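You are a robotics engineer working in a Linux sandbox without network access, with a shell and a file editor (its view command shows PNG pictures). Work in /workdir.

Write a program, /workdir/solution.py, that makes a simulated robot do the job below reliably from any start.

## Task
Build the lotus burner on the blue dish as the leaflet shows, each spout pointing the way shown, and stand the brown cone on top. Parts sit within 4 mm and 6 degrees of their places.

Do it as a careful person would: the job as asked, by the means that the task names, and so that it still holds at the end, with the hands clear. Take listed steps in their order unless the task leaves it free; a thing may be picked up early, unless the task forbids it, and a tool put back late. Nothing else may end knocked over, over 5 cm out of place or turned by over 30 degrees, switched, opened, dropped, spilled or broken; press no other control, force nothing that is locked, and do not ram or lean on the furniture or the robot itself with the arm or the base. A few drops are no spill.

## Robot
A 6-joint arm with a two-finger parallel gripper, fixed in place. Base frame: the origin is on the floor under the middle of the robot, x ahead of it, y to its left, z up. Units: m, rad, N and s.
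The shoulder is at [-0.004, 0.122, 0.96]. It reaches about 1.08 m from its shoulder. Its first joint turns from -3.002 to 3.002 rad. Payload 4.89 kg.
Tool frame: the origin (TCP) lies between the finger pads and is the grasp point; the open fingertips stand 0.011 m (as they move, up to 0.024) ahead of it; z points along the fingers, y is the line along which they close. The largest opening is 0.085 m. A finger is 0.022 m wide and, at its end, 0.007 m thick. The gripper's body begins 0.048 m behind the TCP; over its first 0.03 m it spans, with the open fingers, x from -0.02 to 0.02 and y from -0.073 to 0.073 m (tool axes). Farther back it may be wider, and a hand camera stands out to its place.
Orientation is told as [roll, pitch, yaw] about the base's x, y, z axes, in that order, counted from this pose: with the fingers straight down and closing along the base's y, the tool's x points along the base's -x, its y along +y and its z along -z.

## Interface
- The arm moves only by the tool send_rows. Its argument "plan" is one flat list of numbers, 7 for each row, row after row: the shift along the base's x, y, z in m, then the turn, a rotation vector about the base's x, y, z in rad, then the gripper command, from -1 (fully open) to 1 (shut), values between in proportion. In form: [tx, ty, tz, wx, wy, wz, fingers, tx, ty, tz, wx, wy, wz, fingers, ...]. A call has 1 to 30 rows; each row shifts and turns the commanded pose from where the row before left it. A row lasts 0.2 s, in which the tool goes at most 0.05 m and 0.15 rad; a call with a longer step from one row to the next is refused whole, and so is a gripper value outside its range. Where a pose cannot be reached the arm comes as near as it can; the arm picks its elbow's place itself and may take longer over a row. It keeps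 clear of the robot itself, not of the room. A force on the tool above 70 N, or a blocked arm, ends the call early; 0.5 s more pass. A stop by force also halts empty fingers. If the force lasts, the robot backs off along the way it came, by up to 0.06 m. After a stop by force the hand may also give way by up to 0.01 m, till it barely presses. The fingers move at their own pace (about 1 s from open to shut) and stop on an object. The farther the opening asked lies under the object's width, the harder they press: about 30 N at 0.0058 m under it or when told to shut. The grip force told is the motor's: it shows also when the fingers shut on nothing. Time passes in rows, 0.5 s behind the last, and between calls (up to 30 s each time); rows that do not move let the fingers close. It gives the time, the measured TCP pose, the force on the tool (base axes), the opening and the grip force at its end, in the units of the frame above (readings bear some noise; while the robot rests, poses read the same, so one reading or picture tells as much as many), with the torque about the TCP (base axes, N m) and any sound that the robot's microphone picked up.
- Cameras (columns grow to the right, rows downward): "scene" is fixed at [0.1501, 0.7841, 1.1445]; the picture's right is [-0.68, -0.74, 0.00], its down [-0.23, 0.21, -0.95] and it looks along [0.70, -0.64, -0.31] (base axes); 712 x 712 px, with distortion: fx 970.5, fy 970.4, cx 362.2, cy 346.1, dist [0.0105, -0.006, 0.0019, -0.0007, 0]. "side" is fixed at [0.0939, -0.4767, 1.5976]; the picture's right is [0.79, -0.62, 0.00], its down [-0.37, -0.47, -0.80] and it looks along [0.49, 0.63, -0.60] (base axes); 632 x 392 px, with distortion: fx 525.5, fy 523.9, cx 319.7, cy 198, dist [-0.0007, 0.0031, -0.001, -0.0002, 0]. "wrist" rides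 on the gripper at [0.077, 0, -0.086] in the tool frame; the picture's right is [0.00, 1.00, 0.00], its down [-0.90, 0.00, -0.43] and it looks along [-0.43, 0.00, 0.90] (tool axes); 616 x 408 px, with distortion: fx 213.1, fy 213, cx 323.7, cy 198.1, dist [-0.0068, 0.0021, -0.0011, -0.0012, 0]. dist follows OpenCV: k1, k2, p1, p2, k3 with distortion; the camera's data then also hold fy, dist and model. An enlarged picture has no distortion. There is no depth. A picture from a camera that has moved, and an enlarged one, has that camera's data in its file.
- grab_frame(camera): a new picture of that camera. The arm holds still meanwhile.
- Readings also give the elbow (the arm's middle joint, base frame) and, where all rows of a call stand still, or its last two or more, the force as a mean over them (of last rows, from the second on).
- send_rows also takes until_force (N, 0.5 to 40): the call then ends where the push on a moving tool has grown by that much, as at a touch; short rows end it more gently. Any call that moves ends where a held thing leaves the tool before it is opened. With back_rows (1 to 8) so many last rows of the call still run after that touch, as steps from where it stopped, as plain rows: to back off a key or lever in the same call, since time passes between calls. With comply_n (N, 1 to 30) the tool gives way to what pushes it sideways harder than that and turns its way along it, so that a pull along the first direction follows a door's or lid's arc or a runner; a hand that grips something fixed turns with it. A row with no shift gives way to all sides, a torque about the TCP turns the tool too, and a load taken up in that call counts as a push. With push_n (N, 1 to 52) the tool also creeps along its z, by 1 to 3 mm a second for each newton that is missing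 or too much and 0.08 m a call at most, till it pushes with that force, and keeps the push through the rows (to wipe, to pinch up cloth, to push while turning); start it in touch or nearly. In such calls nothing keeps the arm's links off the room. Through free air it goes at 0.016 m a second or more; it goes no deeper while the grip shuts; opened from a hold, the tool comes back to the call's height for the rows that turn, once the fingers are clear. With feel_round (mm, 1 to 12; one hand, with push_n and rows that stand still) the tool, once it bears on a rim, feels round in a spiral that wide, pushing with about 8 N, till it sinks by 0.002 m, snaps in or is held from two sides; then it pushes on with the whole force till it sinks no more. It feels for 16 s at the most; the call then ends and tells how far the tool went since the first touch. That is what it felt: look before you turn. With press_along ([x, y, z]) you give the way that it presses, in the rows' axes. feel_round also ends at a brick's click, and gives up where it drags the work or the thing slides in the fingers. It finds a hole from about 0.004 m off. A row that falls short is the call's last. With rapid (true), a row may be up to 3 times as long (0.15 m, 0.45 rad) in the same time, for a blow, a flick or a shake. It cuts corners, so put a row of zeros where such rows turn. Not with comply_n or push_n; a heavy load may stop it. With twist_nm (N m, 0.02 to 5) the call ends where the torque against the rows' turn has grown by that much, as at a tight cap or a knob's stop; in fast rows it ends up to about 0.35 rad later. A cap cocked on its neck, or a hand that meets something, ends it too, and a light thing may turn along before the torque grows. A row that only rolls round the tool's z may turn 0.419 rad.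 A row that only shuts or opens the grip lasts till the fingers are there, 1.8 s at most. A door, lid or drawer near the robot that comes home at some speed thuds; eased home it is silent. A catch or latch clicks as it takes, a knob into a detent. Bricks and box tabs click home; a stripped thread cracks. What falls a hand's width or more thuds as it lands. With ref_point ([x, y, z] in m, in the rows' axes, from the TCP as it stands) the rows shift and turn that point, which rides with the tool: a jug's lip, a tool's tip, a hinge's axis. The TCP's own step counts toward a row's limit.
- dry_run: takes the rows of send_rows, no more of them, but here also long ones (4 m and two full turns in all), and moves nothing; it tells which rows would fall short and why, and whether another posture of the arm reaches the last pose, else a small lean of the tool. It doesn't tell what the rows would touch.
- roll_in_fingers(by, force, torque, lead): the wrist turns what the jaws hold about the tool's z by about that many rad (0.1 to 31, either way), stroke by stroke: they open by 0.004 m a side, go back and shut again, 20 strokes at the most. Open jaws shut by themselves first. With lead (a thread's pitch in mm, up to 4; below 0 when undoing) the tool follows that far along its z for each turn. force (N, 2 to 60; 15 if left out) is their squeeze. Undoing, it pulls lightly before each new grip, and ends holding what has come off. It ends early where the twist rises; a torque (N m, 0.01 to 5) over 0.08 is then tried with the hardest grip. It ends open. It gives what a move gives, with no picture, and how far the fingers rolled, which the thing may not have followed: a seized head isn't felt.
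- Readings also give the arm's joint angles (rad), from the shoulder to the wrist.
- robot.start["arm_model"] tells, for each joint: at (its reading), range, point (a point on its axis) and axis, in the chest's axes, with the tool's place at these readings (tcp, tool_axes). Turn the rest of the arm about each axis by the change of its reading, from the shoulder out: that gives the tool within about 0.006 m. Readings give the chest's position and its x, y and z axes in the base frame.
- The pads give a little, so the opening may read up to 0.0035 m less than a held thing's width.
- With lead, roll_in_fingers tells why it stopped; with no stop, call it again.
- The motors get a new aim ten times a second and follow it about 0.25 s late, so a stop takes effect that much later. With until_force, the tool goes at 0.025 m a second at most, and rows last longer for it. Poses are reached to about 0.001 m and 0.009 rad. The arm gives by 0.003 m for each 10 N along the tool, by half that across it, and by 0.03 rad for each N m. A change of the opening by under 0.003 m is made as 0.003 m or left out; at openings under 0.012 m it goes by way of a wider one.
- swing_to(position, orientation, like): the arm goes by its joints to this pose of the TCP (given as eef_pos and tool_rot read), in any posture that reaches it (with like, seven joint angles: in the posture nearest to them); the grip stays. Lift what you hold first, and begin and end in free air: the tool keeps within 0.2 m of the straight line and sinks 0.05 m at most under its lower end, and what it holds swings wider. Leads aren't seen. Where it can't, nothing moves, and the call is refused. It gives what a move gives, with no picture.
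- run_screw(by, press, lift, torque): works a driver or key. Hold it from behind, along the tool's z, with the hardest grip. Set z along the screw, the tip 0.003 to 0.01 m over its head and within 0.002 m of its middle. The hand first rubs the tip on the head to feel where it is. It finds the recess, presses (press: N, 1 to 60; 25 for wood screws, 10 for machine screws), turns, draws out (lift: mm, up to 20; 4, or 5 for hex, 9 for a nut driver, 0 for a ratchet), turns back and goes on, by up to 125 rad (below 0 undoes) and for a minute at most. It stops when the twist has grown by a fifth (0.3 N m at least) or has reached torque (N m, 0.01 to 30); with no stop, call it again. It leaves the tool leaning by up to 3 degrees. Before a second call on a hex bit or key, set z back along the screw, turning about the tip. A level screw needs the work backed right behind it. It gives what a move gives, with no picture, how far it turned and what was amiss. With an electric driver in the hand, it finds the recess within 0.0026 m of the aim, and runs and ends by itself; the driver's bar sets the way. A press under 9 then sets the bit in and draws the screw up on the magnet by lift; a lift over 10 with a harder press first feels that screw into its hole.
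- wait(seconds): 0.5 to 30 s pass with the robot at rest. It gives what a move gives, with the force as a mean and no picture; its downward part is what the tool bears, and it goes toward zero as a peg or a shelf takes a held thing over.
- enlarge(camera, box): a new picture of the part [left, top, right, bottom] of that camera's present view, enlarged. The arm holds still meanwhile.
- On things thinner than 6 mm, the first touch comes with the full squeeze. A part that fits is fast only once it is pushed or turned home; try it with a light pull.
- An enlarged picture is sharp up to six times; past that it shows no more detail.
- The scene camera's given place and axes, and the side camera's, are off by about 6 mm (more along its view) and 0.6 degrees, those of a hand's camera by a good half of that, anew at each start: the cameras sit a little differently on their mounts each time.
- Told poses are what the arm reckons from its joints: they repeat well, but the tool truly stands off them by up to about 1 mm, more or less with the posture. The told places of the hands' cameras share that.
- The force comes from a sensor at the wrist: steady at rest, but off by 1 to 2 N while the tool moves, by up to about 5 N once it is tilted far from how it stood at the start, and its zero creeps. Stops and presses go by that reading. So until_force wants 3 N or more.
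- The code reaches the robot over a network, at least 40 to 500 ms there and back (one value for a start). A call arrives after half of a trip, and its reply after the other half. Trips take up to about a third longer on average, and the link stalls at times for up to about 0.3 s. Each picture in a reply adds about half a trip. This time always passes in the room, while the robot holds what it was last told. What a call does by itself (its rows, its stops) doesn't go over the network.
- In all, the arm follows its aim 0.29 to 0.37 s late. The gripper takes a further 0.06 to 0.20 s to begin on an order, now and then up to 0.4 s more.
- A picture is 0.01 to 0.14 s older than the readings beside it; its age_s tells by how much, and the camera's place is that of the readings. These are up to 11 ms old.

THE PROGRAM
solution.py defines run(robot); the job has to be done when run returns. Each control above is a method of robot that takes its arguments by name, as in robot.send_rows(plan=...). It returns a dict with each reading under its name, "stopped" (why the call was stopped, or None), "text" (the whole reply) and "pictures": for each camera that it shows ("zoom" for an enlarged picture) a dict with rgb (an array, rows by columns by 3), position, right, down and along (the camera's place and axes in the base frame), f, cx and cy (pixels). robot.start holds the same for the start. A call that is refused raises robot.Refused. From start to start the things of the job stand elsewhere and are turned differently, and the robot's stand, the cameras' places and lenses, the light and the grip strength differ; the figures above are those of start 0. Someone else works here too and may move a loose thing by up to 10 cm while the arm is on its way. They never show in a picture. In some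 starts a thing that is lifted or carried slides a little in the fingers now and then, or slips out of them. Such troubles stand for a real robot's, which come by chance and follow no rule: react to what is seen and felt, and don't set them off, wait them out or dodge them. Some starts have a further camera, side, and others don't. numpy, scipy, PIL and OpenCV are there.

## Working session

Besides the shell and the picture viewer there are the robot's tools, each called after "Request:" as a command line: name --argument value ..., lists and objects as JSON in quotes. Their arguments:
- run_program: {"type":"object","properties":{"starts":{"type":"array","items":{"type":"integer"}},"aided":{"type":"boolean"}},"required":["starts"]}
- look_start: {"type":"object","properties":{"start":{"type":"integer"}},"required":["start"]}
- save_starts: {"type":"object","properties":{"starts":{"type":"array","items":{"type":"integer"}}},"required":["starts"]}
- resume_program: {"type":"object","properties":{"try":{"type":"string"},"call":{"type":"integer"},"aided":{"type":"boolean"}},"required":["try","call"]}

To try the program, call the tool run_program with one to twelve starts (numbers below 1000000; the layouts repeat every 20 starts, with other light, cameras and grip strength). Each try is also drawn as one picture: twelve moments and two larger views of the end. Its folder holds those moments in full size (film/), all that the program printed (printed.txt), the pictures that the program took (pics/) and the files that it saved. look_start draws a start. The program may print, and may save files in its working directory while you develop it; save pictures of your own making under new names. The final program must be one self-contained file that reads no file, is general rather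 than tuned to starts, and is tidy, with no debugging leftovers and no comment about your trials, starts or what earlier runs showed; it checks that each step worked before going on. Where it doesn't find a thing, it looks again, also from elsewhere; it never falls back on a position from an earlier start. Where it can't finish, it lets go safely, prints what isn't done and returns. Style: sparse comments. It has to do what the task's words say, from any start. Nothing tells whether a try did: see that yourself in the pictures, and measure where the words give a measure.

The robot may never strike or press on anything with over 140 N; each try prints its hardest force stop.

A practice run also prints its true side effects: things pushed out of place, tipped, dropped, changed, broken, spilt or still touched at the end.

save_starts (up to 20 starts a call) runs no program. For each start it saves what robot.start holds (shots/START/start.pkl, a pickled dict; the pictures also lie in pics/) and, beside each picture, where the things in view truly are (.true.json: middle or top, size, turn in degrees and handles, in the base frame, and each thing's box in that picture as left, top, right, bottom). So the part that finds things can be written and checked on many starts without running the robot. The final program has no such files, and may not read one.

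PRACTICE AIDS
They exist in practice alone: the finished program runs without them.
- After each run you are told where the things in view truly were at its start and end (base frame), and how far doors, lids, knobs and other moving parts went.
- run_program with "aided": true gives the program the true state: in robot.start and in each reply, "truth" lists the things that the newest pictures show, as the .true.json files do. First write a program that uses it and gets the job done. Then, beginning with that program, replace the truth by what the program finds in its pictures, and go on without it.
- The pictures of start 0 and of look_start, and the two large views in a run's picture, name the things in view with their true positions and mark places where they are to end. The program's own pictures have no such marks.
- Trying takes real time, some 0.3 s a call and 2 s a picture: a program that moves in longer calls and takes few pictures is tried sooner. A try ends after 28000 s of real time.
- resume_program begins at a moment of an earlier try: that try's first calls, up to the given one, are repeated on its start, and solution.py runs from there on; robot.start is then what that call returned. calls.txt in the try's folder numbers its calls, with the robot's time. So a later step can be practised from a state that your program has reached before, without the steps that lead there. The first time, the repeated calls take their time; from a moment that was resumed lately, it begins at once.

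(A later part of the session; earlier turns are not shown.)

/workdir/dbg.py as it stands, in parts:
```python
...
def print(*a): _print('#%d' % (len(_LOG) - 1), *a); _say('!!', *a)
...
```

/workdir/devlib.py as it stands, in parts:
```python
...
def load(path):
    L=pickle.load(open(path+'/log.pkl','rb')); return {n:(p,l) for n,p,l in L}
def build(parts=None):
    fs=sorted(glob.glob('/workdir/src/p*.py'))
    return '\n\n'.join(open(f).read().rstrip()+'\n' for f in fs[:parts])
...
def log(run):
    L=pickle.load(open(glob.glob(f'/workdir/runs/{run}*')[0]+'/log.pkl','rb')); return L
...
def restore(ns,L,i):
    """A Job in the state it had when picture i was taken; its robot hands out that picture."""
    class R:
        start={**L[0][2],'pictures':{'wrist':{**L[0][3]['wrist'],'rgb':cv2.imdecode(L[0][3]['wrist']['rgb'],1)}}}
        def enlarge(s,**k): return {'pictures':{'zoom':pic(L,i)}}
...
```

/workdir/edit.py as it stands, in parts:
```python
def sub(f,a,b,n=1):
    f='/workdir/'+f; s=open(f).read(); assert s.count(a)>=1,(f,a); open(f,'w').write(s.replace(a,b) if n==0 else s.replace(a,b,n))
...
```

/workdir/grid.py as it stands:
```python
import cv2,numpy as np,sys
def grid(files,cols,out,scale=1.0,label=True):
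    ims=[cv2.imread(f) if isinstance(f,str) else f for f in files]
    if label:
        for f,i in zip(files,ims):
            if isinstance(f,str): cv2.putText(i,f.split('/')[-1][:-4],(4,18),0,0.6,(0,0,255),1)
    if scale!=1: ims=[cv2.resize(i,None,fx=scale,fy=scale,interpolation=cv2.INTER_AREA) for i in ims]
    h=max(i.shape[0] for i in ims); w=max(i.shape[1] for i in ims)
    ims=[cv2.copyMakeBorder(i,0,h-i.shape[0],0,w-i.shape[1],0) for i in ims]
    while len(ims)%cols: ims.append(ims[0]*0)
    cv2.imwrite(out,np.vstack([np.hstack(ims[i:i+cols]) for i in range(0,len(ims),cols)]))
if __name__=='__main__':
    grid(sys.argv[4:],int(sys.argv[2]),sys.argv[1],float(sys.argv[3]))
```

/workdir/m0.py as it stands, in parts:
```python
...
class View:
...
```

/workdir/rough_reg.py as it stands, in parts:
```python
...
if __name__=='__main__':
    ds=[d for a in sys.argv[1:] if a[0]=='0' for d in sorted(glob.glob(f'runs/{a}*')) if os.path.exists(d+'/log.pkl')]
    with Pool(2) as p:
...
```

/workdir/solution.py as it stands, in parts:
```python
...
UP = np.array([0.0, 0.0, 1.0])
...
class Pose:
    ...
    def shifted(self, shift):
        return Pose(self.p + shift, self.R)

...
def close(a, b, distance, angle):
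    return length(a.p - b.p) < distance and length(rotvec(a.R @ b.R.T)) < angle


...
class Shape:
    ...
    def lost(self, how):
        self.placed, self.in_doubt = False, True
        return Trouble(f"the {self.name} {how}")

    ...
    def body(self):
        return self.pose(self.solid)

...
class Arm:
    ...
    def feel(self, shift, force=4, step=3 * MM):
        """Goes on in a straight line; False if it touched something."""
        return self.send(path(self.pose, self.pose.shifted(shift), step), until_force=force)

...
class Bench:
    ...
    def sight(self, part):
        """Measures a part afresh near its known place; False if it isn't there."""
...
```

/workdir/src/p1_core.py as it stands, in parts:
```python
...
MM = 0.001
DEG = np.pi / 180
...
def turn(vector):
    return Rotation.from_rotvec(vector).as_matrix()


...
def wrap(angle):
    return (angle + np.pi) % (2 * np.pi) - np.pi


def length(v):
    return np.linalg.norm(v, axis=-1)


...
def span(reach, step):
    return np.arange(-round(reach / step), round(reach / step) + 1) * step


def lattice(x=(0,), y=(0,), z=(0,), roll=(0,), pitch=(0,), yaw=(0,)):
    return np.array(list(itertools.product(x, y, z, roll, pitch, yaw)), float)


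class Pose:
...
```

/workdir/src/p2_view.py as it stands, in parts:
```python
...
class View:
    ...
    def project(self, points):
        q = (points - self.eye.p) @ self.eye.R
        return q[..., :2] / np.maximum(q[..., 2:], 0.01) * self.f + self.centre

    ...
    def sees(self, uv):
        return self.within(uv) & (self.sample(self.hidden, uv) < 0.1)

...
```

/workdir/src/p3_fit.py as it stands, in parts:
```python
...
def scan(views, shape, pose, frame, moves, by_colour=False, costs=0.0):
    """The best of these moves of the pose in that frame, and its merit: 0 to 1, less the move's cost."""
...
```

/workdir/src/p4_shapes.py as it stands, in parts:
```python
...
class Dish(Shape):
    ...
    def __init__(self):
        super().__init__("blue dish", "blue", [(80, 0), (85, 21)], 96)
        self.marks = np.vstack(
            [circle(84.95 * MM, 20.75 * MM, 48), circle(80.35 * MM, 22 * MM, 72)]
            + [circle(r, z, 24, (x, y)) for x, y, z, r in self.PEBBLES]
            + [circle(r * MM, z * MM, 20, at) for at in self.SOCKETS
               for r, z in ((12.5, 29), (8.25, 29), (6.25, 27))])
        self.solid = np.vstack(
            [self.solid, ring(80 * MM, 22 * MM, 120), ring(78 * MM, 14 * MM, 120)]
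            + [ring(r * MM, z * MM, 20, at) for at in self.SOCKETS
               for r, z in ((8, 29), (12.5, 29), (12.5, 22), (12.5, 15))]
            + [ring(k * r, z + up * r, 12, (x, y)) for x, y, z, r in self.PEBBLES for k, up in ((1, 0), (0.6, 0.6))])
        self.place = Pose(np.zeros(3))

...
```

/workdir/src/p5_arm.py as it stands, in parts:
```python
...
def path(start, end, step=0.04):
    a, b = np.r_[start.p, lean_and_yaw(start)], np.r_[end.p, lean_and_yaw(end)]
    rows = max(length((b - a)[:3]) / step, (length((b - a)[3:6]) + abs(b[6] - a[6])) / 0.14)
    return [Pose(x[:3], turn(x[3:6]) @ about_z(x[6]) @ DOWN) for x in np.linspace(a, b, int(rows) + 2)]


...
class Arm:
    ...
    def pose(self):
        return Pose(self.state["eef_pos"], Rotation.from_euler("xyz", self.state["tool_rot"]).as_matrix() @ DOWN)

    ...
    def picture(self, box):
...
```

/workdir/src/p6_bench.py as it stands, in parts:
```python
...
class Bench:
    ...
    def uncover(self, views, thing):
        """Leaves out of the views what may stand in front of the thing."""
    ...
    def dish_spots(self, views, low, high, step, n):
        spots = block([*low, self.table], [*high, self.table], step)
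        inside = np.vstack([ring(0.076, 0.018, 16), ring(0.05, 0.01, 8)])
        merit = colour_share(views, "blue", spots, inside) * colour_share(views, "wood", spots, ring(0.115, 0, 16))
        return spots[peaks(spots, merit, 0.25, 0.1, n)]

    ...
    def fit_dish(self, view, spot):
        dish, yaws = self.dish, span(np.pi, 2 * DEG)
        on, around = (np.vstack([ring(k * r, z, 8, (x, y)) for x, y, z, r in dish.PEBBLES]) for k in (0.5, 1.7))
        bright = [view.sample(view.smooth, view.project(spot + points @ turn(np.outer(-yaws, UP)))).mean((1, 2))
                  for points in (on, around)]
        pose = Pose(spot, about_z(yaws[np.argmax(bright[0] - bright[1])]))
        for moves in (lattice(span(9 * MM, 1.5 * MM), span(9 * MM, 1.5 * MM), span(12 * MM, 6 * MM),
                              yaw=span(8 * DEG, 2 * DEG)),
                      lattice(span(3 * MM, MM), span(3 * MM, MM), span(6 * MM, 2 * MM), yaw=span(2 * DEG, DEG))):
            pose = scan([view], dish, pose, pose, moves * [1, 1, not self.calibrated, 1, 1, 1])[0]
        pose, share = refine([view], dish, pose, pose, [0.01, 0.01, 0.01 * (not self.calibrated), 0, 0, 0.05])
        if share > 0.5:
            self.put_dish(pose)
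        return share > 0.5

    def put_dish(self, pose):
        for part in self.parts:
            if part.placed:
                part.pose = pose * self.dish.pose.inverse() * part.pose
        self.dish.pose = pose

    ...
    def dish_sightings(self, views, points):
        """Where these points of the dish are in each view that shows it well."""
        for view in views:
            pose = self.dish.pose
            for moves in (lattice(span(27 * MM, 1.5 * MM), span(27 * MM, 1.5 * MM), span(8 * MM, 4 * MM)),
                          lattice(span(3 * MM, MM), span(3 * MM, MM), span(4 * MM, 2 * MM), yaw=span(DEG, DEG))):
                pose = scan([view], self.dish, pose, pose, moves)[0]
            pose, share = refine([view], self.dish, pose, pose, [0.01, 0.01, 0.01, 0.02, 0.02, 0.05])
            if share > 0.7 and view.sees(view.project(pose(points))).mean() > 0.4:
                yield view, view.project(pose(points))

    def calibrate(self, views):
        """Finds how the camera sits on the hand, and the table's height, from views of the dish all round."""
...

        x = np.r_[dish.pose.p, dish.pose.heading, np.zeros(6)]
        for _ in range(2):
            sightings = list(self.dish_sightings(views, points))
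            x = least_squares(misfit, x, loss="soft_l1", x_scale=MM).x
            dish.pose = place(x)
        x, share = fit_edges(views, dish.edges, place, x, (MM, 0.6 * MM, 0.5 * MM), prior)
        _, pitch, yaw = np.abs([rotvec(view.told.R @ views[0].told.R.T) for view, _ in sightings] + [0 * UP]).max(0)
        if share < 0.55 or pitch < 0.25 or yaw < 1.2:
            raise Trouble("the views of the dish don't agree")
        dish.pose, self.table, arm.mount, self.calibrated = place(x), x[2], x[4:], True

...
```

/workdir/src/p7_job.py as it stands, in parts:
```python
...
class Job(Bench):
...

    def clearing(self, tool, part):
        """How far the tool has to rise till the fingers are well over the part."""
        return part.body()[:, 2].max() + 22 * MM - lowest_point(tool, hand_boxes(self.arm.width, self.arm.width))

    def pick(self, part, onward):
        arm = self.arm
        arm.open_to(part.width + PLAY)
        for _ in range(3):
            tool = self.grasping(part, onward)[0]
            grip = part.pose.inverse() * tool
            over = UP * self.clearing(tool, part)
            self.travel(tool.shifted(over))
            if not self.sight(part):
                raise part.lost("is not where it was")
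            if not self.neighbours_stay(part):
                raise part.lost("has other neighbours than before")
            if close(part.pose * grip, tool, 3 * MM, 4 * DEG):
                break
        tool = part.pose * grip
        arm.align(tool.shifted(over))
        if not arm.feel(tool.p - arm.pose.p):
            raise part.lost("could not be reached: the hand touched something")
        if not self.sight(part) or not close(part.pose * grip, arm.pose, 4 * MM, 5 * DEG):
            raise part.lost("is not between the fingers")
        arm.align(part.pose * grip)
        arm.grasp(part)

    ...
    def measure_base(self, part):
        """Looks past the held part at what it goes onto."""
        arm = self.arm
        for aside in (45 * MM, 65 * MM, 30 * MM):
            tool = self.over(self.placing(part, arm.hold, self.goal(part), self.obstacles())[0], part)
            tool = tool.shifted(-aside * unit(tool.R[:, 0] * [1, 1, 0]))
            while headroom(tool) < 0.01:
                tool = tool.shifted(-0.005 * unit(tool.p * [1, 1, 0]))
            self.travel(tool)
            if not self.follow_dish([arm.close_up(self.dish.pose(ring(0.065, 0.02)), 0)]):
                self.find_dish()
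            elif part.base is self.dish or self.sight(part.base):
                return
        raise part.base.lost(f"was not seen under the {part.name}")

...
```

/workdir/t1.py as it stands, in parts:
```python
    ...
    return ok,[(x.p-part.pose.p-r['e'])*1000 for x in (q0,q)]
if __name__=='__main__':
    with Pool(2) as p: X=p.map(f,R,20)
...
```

```bash
cd /workdir && cat > cal_1202.py <<'E'
import json, sys, numpy as np, cv2
from devlib import build
np.set_printoptions(suppress=True,linewidth=170,precision=2)
DBG=[]
exec(build().replace("            if share > 0.7 and view.sees(view.project(pose(points)))","            DBG.append((view.n,round(float(share),2),round(float(view.sees(view.project(pose(points))).mean()),2),np.round((pose.p-self.dish.pose.p)*1000).astype(int).tolist()))\n            if share > 0.7 and view.sees(view.project(pose(points)))").replace("        if share < 0.55 or","        DBG.append((round(float(share),2),pitch,yaw,x*1000))\n        if share < 0.55 or"))
D='runs/026_start1202/pics/'
def load(n,cam='zoom'):
    p=json.load(open(f'{D}{n:03d}_{cam}.json')); p['rgb']=cv2.imread(f'{D}{n:03d}_{cam}.png')[:,:,::-1]; return p
class R: start={'eef_pos':[0.4362,0.3465,0.9947],'tool_rot':[0,0,0],'width':0.085,'pictures':{'wrist':load(0,'wrist')}}
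for pre,cal in (([5,7,9,12,14],[16,19,21,24]),([30,32,34,37,39],[41,44,46,49])):
    j=Job(R()); V={n:View(load(n)) for n in pre+cal}
    for n in V: V[n].n=n
    v=V[pre[0]]; g=v.eye.p+[0.13,0,0]
    sp=j.dish_spots([v],g[:2]-0.25,g[:2]+0.25,0.005,1); print(sp, j.fit_dish(v,sp[0]), j.dish.pose.p*1000, j.dish.pose.heading/DEG)
    it=list(cal); j.face=lambda *a: bool(it); j.arm.close_up=lambda *a: V[it.pop(0)]
    DBG.clear()
    try: j.calibrate([V[i] for i in pre]); print('ok')
    except Trouble as e: print(e)
    for d in DBG: print('  ',d)
E
python3 cal_1202.py; for s in 1201 1204 1207 1208 1211; do echo $s; python3 - <<E
import glob,json,cv2
out=[]
for f in sorted(glob.glob('runs/026_start$s/pics/*_zoom.json')):
    p=json.load(open(f)); out.append(f"{f.split('/')[-1][:3]}:{p['position'][2]*100:.0f}/{p['f']:.0f}")
print(' '.join(out[9:]))
E
done
```

```text
[[0.8  0.22 0.74]] True [792.62 228.57 747.62] -75.33761386301792
the views of the dish don't agree
   (5, 0.47, 1.0, [-6, -1, 5])
   (7, 0.61, 1.0, [-1, 0, -1])
   (9, 0.64, 1.0, [-2, 0, -3])
   (12, 0.61, 0.86, [-3, -5, 10])
   (14, 0.54, 1.0, [1, 0, 1])
   (16, 0.52, 0.69, [-4, 2, -2])
   (19, 0.36, 0.69, [1, 8, 5])
   (21, 0.46, 0.83, [0, 0, 1])
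   (24, 0.4, 0.79, [3, 2, 2])
   (5, 0.47, 1.0, [-6, -1, 5])
   (7, 0.61, 1.0, [-1, 0, -1])
   (9, 0.64, 1.0, [-2, 0, -3])
   (12, 0.61, 0.86, [-3, -5, 10])
   (14, 0.54, 1.0, [1, 0, 1])
   (16, 0.52, 0.69, [-4, 2, -2])
   (19, 0.36, 0.69, [1, 8, 5])
   (21, 0.46, 0.83, [0, 0, 1])
   (24, 0.4, 0.79, [3, 2, 2])
   (0.44, np.float64(0.0), np.float64(0.0), array([  792.46,   228.42,   747.94, -1309.11,     0.94,    -0.23,     0.08,    -0.87,    -2.33,   -10.36]))
[[0.79 0.22 0.74]] True [792.37 228.58 747.64] -90.23112706162323
ok
   (30, 0.93, 1.0, [0, 0, 0])
   (32, 0.93, 1.0, [-1, 0, -1])
   (34, 0.92, 1.0, [-2, 0, -2])
   (37, 0.89, 0.83, [2, 0, 3])
   (39, 0.9, 1.0, [1, 0, 1])
   (41, 0.96, 0.66, [-3, 0, -2])
   (44, 0.97, 0.76, [1, 5, 0])
   (46, 0.98, 0.83, [0, 0, 1])
   (49, 0.99, 0.76, [5, 0, 1])
   (30, 0.93, 1.0, [0, 0, 0])
   (32, 0.93, 1.0, [0, 0, 0])
   (34, 0.92, 1.0, [0, 0, 0])
   (37, 0.89, 0.83, [0, 0, 0])
   (39, 0.9, 1.0, [0, 0, 0])
   (41, 0.96, 0.66, [0, 0, 0])
   (44, 0.97, 0.76, [0, 0, 0])
   (46, 0.98, 0.83, [0, 0, 0])
   (49, 0.99, 0.76, [0, 0, 0])
   (0.94, np.float64(0.49567651864230244), np.float64(1.6959421205689569), array([  795.13,   230.51,   739.82, -1565.18,     2.82,    -1.74,     8.62,    -1.68,    -1.96,   -10.09]))
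1201
027:99/716 034:92/1265 035:92/220 040:88/880 046:93/918 048:95/526 049:95/918 052:95/918 055:91/908 064:93/1265 070:95/1092 071:95/220 076:88/544 083:94/565 085:98/716 086:98/565 089:98/565 092:92/565 101:96/1106 107:99/1016 108:99/220 115:92/503 120:97/522 123:105/848 124:105/522 126:105/522 131:95/525 140:100/1005 147:90/651 148:90/220 152:85/500 158:91/515 160:102/746 161:102/1456 162:102/518 165:102/518 169:92/518 178:94/661 184:90/721 189:111/331 191:111/331 193:111/331 195:111/331 197:111/331 200:108/1053 202:108/1198 204:108/1182 207:98/930 209:94/1105 211:94/1078 213:94/1106 219:90/753 220:90/220 223:85/584 229:91/592 232:102/832 233:102/1456 234:102/596 236:102/592 241:95/592 251:98/765 256:90/808 257:90/220 263:86/621 269:91/622 272:103/788 273:103/1456 274:103/626 276:103/627 281:99/627 290:101/801 295:91/1197 296:91/220 300:87/830 308:92/864 310:105/840 311:105/832 312:105/864 314:105/873 318:102/864 325:105/1214 327:104/780 328:104/900 329:104/982 330:104/981 331:104/1231 334:111/331
1204
028:98/716 035:92/1286 036:92/220 043:88/900 053:93/919 056:94/520 057:94/919 059:95/929 067:91/919 079:93/1286 085:95/1106 086:95/220 093:88/554 100:94/581 102:98/597 103:98/585 106:98/577 109:92/581 121:96/1120 127:99/1029 128:99/220 132:92/512 137:97/534 140:105/697 141:105/535 143:105/535 148:95/535 156:100/1028 161:90/656 162:90/220 166:85/500 171:91/515 174:102/740 175:102/1458 176:102/515 178:102/512 184:92/515 195:94/656 200:90/722 201:90/220 204:90/716 205:90/220 208:86/547 213:91/566 216:102/622 217:102/1456 218:102/569 220:102/573 225:95/569 233:98/728 239:90/794 243:111/331 245:111/331 247:111/331 249:111/331 252:111/331 254:111/1286 256:111/1092 258:111/1135 261:98/940 263:94/1092 265:94/1092 267:94/1065 274:90/759 275:90/220 280:86/577 286:91/593 290:102/666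 291:102/1456 292:102/593 294:102/597 297:99/593 308:101/766 313:91/1215 314:91/220 320:87/847 326:92/873 328:105/739 329:105/766 330:105/864 332:105/856 336:101/864 344:104/1214 346:104/779 347:104/900 348:104/960 349:104/981 350:104/1247 353:111/331
1207
032:92/1410 033:92/220 037:88/1015 044:93/1027 046:94/571 047:94/1027 050:94/1027 053:91/1027 066:93/1385 072:95/1214 073:95/220 077:88/636 084:94/666 086:98/760 087:98/666 090:98/666 093:92/666 104:96/1214 110:99/1092 111:99/220 115:92/585 120:97/610 123:105/891 124:105/610 126:105/614 131:95/610 142:100/1106 149:89/716 150:89/220 154:85/562 159:91/577 162:102/787 163:102/1458 164:102/577 166:102/577 171:91/574 181:93/716 187:90/786 191:111/331 194:111/331 196:111/331 198:111/331 200:111/331 202:108/1122 205:108/1267 207:108/1267 209:94/1180 211:94/1180 214:94/1164 219:89/787 220:89/220 227:85/614 232:91/632 234:102/656 235:102/1456 236:102/632 238:102/627 242:95/632 250:97/786 256:90/882 257:90/220 260:85/691 265:91/709 268:102/787 269:102/1458 270:102/703 272:102/703 278:99/703 287:101/882 292:91/1324 293:91/220 296:87/939 302:92/970 305:105/848 306:105/901 307:105/960 309:105/981 312:102/970 320:104/1324 322:104/832 323:104/970 324:104/1042 325:104/1065 326:104/1365 329:111/331
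1208
034:92/1304 035:92/220 041:88/992 049:94/1027 052:95/529 053:95/1015 055:95/1027 063:92/1015 072:93/1304 079:95/1135 080:95/220 087:88/577 093:94/605 096:98/741 097:98/605 099:98/601 103:92/601 112:96/1150 118:99/1040 119:99/220 122:92/532 128:97/555 130:105/873 132:105/559 134:105/555 139:95/555 150:100/1040 156:89/682 157:89/220 162:85/528 169:91/548 171:102/766 172:102/1458 173:102/548 176:102/552 184:91/548 191:94/687 197:90/759 198:90/220 203:85/584 209:91/593 211:102/666 212:102/1456 213:102/597 216:102/593 219:95/593 228:98/753 233:90/840 234:90/220 238:85/649 243:91/655 245:102/809 246:102/1458 247:102/660 250:103/660 253:99/660 264:101/847 269:91/1249 273:111/331 275:111/331 278:111/331 280:111/331 282:111/331 284:113/1458 286:113/1458 288:113/1458 291:94/1004 293:93/1016 298:91/1249 299:91/220 305:87/864 310:92/900 312:105/715 313:105/960 314:105/882 316:105/882 319:101/882 327:102/882 334:102/891 342:104/1249 344:104/802 345:104/930 346:104/1005 347:104/1028 348:104/1286 351:111/331
1211
027:98/716 030:111/331 032:111/331 034:111/331 037:111/331 039:111/331 042:111/331 048:92/1344 049:92/220 056:88/980 063:93/992 065:94/570 066:94/992 069:94/992 074:91/992 084:93/1365 090:96/1180 091:95/220 095:88/614 105:94/641 107:98/552 108:98/641 110:98/641 114:92/646 123:96/1166 129:99/1092 130:99/220 135:92/570 141:97/582 144:105/727 145:105/577 147:105/582 152:95/578 163:100/1066 169:90/693 170:90/220 173:85/534 181:91/552 183:102/759 184:102/1456 185:102/555 187:102/555 193:91/555 201:94/693 207:90/766 208:90/220 210:90/759 211:90/220 216:86/592 223:91/605 225:102/641 226:102/1456 227:102/605 229:102/601 233:95/601 243:98/759 249:90/816 250:90/220 256:86/631 265:91/646 267:102/733 268:102/1458 269:102/646 271:102/651 278:99/651 288:101/832 294:91/1286 295:91/220 299:87/909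 304:92/939 307:105/800 308:105/848 309:105/939 311:105/940 314:102/940 321:104/1267 323:105/808 324:105/929 325:105/1017 327:105/1040 328:105/1324 331:111/331
```

```bash
cd /workdir && cat edit.py mk.py && grep -n "def fit_dish\|def pick(" src/*.py && cat > dish_reg.py <<'E'
import sys
from devlib import *
from multiprocessing import Pool
exec(build().replace("        if share > 0.5:\n            self.put_dish(pose)\n        return share > 0.5","        self.put_dish(pose)\n        return share"))
def data(d):
    f='/tmp/dish_'+d.split('/')[-1]+'.pkl'
    if not os.path.exists(f):
        L=pickle.load(open(d+'/log.pkl','rb'))
        idx=[i for i,l in enumerate(L) if l[0]=='enlarge' and 'snap' in l[2] and 'find_dish' in l[2]['snap'].get('by',[])]
        ref=[l[2]['snap']['things']['blue dish'][0] for l in L if l[0]=='enlarge' and 'snap' in l[2]][-1]
        L=[l if i==0 or i in idx else (l[0],{},{k:v for k,v in l[2].items() if k in('eef_pos','tool_rot','width')},None) for i,l in enumerate(L)]
        pickle.dump((L,idx,ref),open(f,'wb'))
    return pickle.load(open(f,'rb'))
def one(d):
    cv2.setNumThreads(1); L,idx,ref=data(d); out=[]
    if ref is None: return out
    ref=Pose(*ref); rng=np.random.default_rng(1)
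    for i in idx[:3]:
        for k in range(3):
            j=restore(globals(),L,i); j.calibrated=bool(np.any(j.arm.mount)); v=j.arm.picture([0,0,1,1]); j.uncover([v],j.dish)
            g=ref.p+rng.uniform(-0.02,0.02,3)
            sp=j.dish_spots([v],g[:2]-0.1,g[:2]+0.1,0.005,1)
            if not len(sp): out.append((d[5:],i,k,None)); continue
            s=sp[0]+(k>0)*rng.uniform(-6,6,3)*[MM,MM,0]
            share=j.fit_dish(v,s)
            out.append((d[5:],i,k,round(length((s-ref.p)[:2])*1000,1),round(float(share),2),round(wrap(j.dish.pose.heading-ref.heading)/DEG,1),sum(p.placed for p in j.parts)))
    return out
if __name__=='__main__':
    ds=[d for a in sys.argv[1:] for d in sorted(glob.glob(f'runs/{a}*')) if os.path.exists(d+'/log.pkl')]
    with Pool(2) as p: R=[r for o in p.imap(one,ds) for r in o]
    print('none',[r for r in R if r[3] is None]); R=[r for r in R if r[3] is not None]
    bad=[r for r in R if abs(r[5])>2.5]
    print(len(R),'fits; wrong turn:',len(bad),'unperturbed',sum(r[2]==0 for r in bad))
    for r in bad[:25]: print(r)
    good=np.array([r[4] for r in R if abs(r[5])<=2.5]); print('good shares',np.sort(good)[:20],np.median(good))
    print('spot errors',np.sort([r[3] for r in R if r[2]==0])[-10:])
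E
time python3 dish_reg.py 020 021 022 023 024 025
```

```text
def sub(f,a,b,n=1):
    f='/workdir/'+f; s=open(f).read(); assert s.count(a)>=1,(f,a); open(f,'w').write(s.replace(a,b) if n==0 else s.replace(a,b,n))
def between(f,a,b,new):
    f='/workdir/'+f; s=open(f).read(); i=s.index(a); j=s.index(b,i+1) if b else len(s); open(f,'w').write(s[:i]+new+s[j:])
import sys
from devlib import build
open('/workdir/solution.py','w').write(build()+(open('/workdir/dbg.py').read() if 'final' not in sys.argv else '')+''.join('\n'+open(f).read() for f in sys.argv[1:] if f.endswith('.py')))
src/p6_bench.py:107:    def fit_dish(self, view, spot):
src/p7_job.py:146:    def pick(self, part, onward):
none []
267 fits; wrong turn: 49 unperturbed 0
('020_start149', 4, 2, np.float64(15.0), 0.54, np.float64(-169.5), 0)
('020_start150', 4, 1, np.float64(24.4), 0.59, np.float64(-33.8), 0)
('020_start150', 196, 1, np.float64(10.1), 0.72, np.float64(-105.9), np.int64(5))
('020_start152', 4, 1, np.float64(18.8), 0.6, np.float64(-27.7), 0)
('020_start153', 4, 1, np.float64(15.7), 0.41, np.float64(-29.5), 0)
('020_start155', 4, 2, np.float64(8.3), 0.53, np.float64(-156.5), 0)
('020_start161', 4, 2, np.float64(13.1), 0.61, np.float64(9.7), 0)
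('020_start162', 4, 2, np.float64(8.2), 0.6, np.float64(16.0), 0)
('020_start163', 4, 2, np.float64(13.1), 0.62, np.float64(10.1), 0)
('020_start163', 306, 2, np.float64(11.8), 0.68, np.float64(169.7), np.int64(6))
('021_start149', 3, 2, np.float64(13.1), 0.54, np.float64(-174.0), 0)
('021_start149', 44, 1, np.float64(10.1), 0.52, np.float64(13.7), 0)
('021_start149', 101, 2, np.float64(11.8), 0.52, np.float64(-168.5), 0)
('021_start150', 116, 1, np.float64(8.3), 0.62, np.float64(-18.0), 0)
('021_start151', 3, 2, np.float64(8.2), 0.52, np.float64(11.7), 0)
('021_start151', 81, 2, np.float64(11.8), 0.58, np.float64(-166.7), 0)
('021_start154', 3, 1, np.float64(18.1), 0.45, np.float64(-32.8), 0)
('022_start149', 3, 2, np.float64(13.1), 0.54, np.float64(-174.0), 0)
('022_start149', 150, 2, np.float64(11.8), 0.56, np.float64(-168.2), 0)
('022_start150', 3, 1, np.float64(24.4), 0.61, np.float64(-33.0), 0)
('022_start151', 3, 2, np.float64(8.2), 0.61, np.float64(14.8), 0)
('022_start151', 45, 1, np.float64(12.9), 0.65, np.float64(8.3), 0)
('022_start163', 3, 2, np.float64(13.1), 0.59, np.float64(10.5), 0)
('022_start163', 45, 1, np.float64(12.9), 0.61, np.float64(8.3), 0)
('023_start150', 3, 1, np.float64(24.4), 0.59, np.float64(-32.4), 0)
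good shares [0.72 0.72 0.73 0.76 0.77 0.77 0.82 0.83 0.83 0.88 0.88 0.88 0.88 0.88 0.88 0.88 0.88 0.88 0.88 0.88] 0.92
spot errors [11.8 12.  12.  12.  12.  14.6 14.6 14.6 14.7 15.1]
real	1m44.465s
user	2m59.290s
sys	0m22.022s
```

```bash
cd /workdir && python3 - <<'E'
from edit import *
sub('src/p6_bench.py','''        dish, yaws = self.dish, span(np.pi, 2 * DEG)
''','''        """Its rim tells its middle, and the pebbles then tell its turn."""
        dish, yaws = self.dish, span(np.pi, 2 * DEG)
        moves = lattice(span(27 * MM, 1.5 * MM), span(27 * MM, 1.5 * MM), span(12 * MM * (not self.calibrated), 6 * MM))
        spot = scan([view], dish, Pose(spot), Pose(spot), moves, True)[0].p
''')
E
time python3 dish_reg.py 020 021 022 023 024 025
```

```text
none []
267 fits; wrong turn: 0 unperturbed 0
good shares [0.59 0.72 0.72 0.72 0.78 0.78 0.78 0.82 0.83 0.83 0.87 0.88 0.88 0.88 0.88 0.88 0.88 0.88 0.88 0.88] 0.92
spot errors [11.8 12.  12.  12.  12.  14.6 14.6 14.6 14.7 15.1]
real	1m53.051s
user	3m8.438s
sys	0m22.688s
```

```bash
cd /workdir && python3 - <<'E'
from edit import *
sub('src/p7_job.py','''        if not arm.feel(tool.p - arm.pose.p):
            raise part.lost("could not be reached: the hand touched something")
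        if not self.sight(part) or not close(part.pose * grip, arm.pose, 4 * MM, 5 * DEG):
            raise part.lost("is not between the fingers")
''','''        for stop in (tool.shifted(UP * self.clearing(tool, part, 3 * MM)), tool):
            if not arm.feel(stop.p - arm.pose.p):
                raise part.lost("could not be reached: the hand touched something")
            if not self.sight(part) or not close(part.pose * grip, tool, 4 * MM, 5 * DEG):
                raise part.lost("is not between the fingers")
''')
sub('src/p7_job.py','''    def clearing(self, tool, part):
        """How far the tool has to rise till the fingers are well over the part."""
        return part.body()[:, 2].max() + 22 * MM - lowest''','''    def clearing(self, tool, part, gap=22 * MM):
        """How far the tool has to rise till the fingers are that far over the part."""
        return part.body()[:, 2].max() + gap - lowest''')
E
python3 mk.py final && awk 'length>120' solution.py | wc -l && python3 -m pyflakes solution.py 2>&1 | head; diff final_v1.py solution.py; time python3 dish_reg.py 015 016 017 018 019 2>&1 | tail -12
```

```text
0
python3.13: No module named pyflakes
878a879
>         """Its rim tells its middle, and the pebbles then tell its turn."""
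879a881,882
>         moves = lattice(span(27 * MM, 1.5 * MM), span(27 * MM, 1.5 * MM), span(12 * MM * (not self.calibrated), 6 * MM))
>         spot = scan([view], dish, Pose(spot), Pose(spot), moves, True)[0].p
1286,1288c1289,1291
<     def clearing(self, tool, part):
<         """How far the tool has to rise till the fingers are well over the part."""
<         return part.body()[:, 2].max() + 22 * MM - lowest_point(tool, hand_boxes(self.arm.width, self.arm.width))
---
>     def clearing(self, tool, part, gap=22 * MM):
>         """How far the tool has to rise till the fingers are that far over the part."""
>         return part.body()[:, 2].max() + gap - lowest_point(tool, hand_boxes(self.arm.width, self.arm.width))
1306,1309c1309,1313
<         if not arm.feel(tool.p - arm.pose.p):
<             raise part.lost("could not be reached: the hand touched something")
<         if not self.sight(part) or not close(part.pose * grip, arm.pose, 4 * MM, 5 * DEG):
<             raise part.lost("is not between the fingers")
---
>         for stop in (tool.shifted(UP * self.clearing(tool, part, 3 * MM)), tool):
>             if not arm.feel(stop.p - arm.pose.p):
>                 raise part.lost("could not be reached: the hand touched something")
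>             if not self.sight(part) or not close(part.pose * grip, tool, 4 * MM, 5 * DEG):
>                 raise part.lost("is not between the fingers")
none []
78 fits; wrong turn: 0 unperturbed 0
good shares [0.72 0.73 0.73 0.81 0.81 0.82 0.82 0.83 0.83 0.89 0.89 0.89 0.89 0.9  0.9  0.9  0.9  0.9  0.9  0.91] 0.92
spot errors [ 8.3  8.3  8.3  8.8 10.  10.3 11.8 11.8 12.  15.6]
real	0m33.802s
user	0m57.254s
sys	0m7.463s
```

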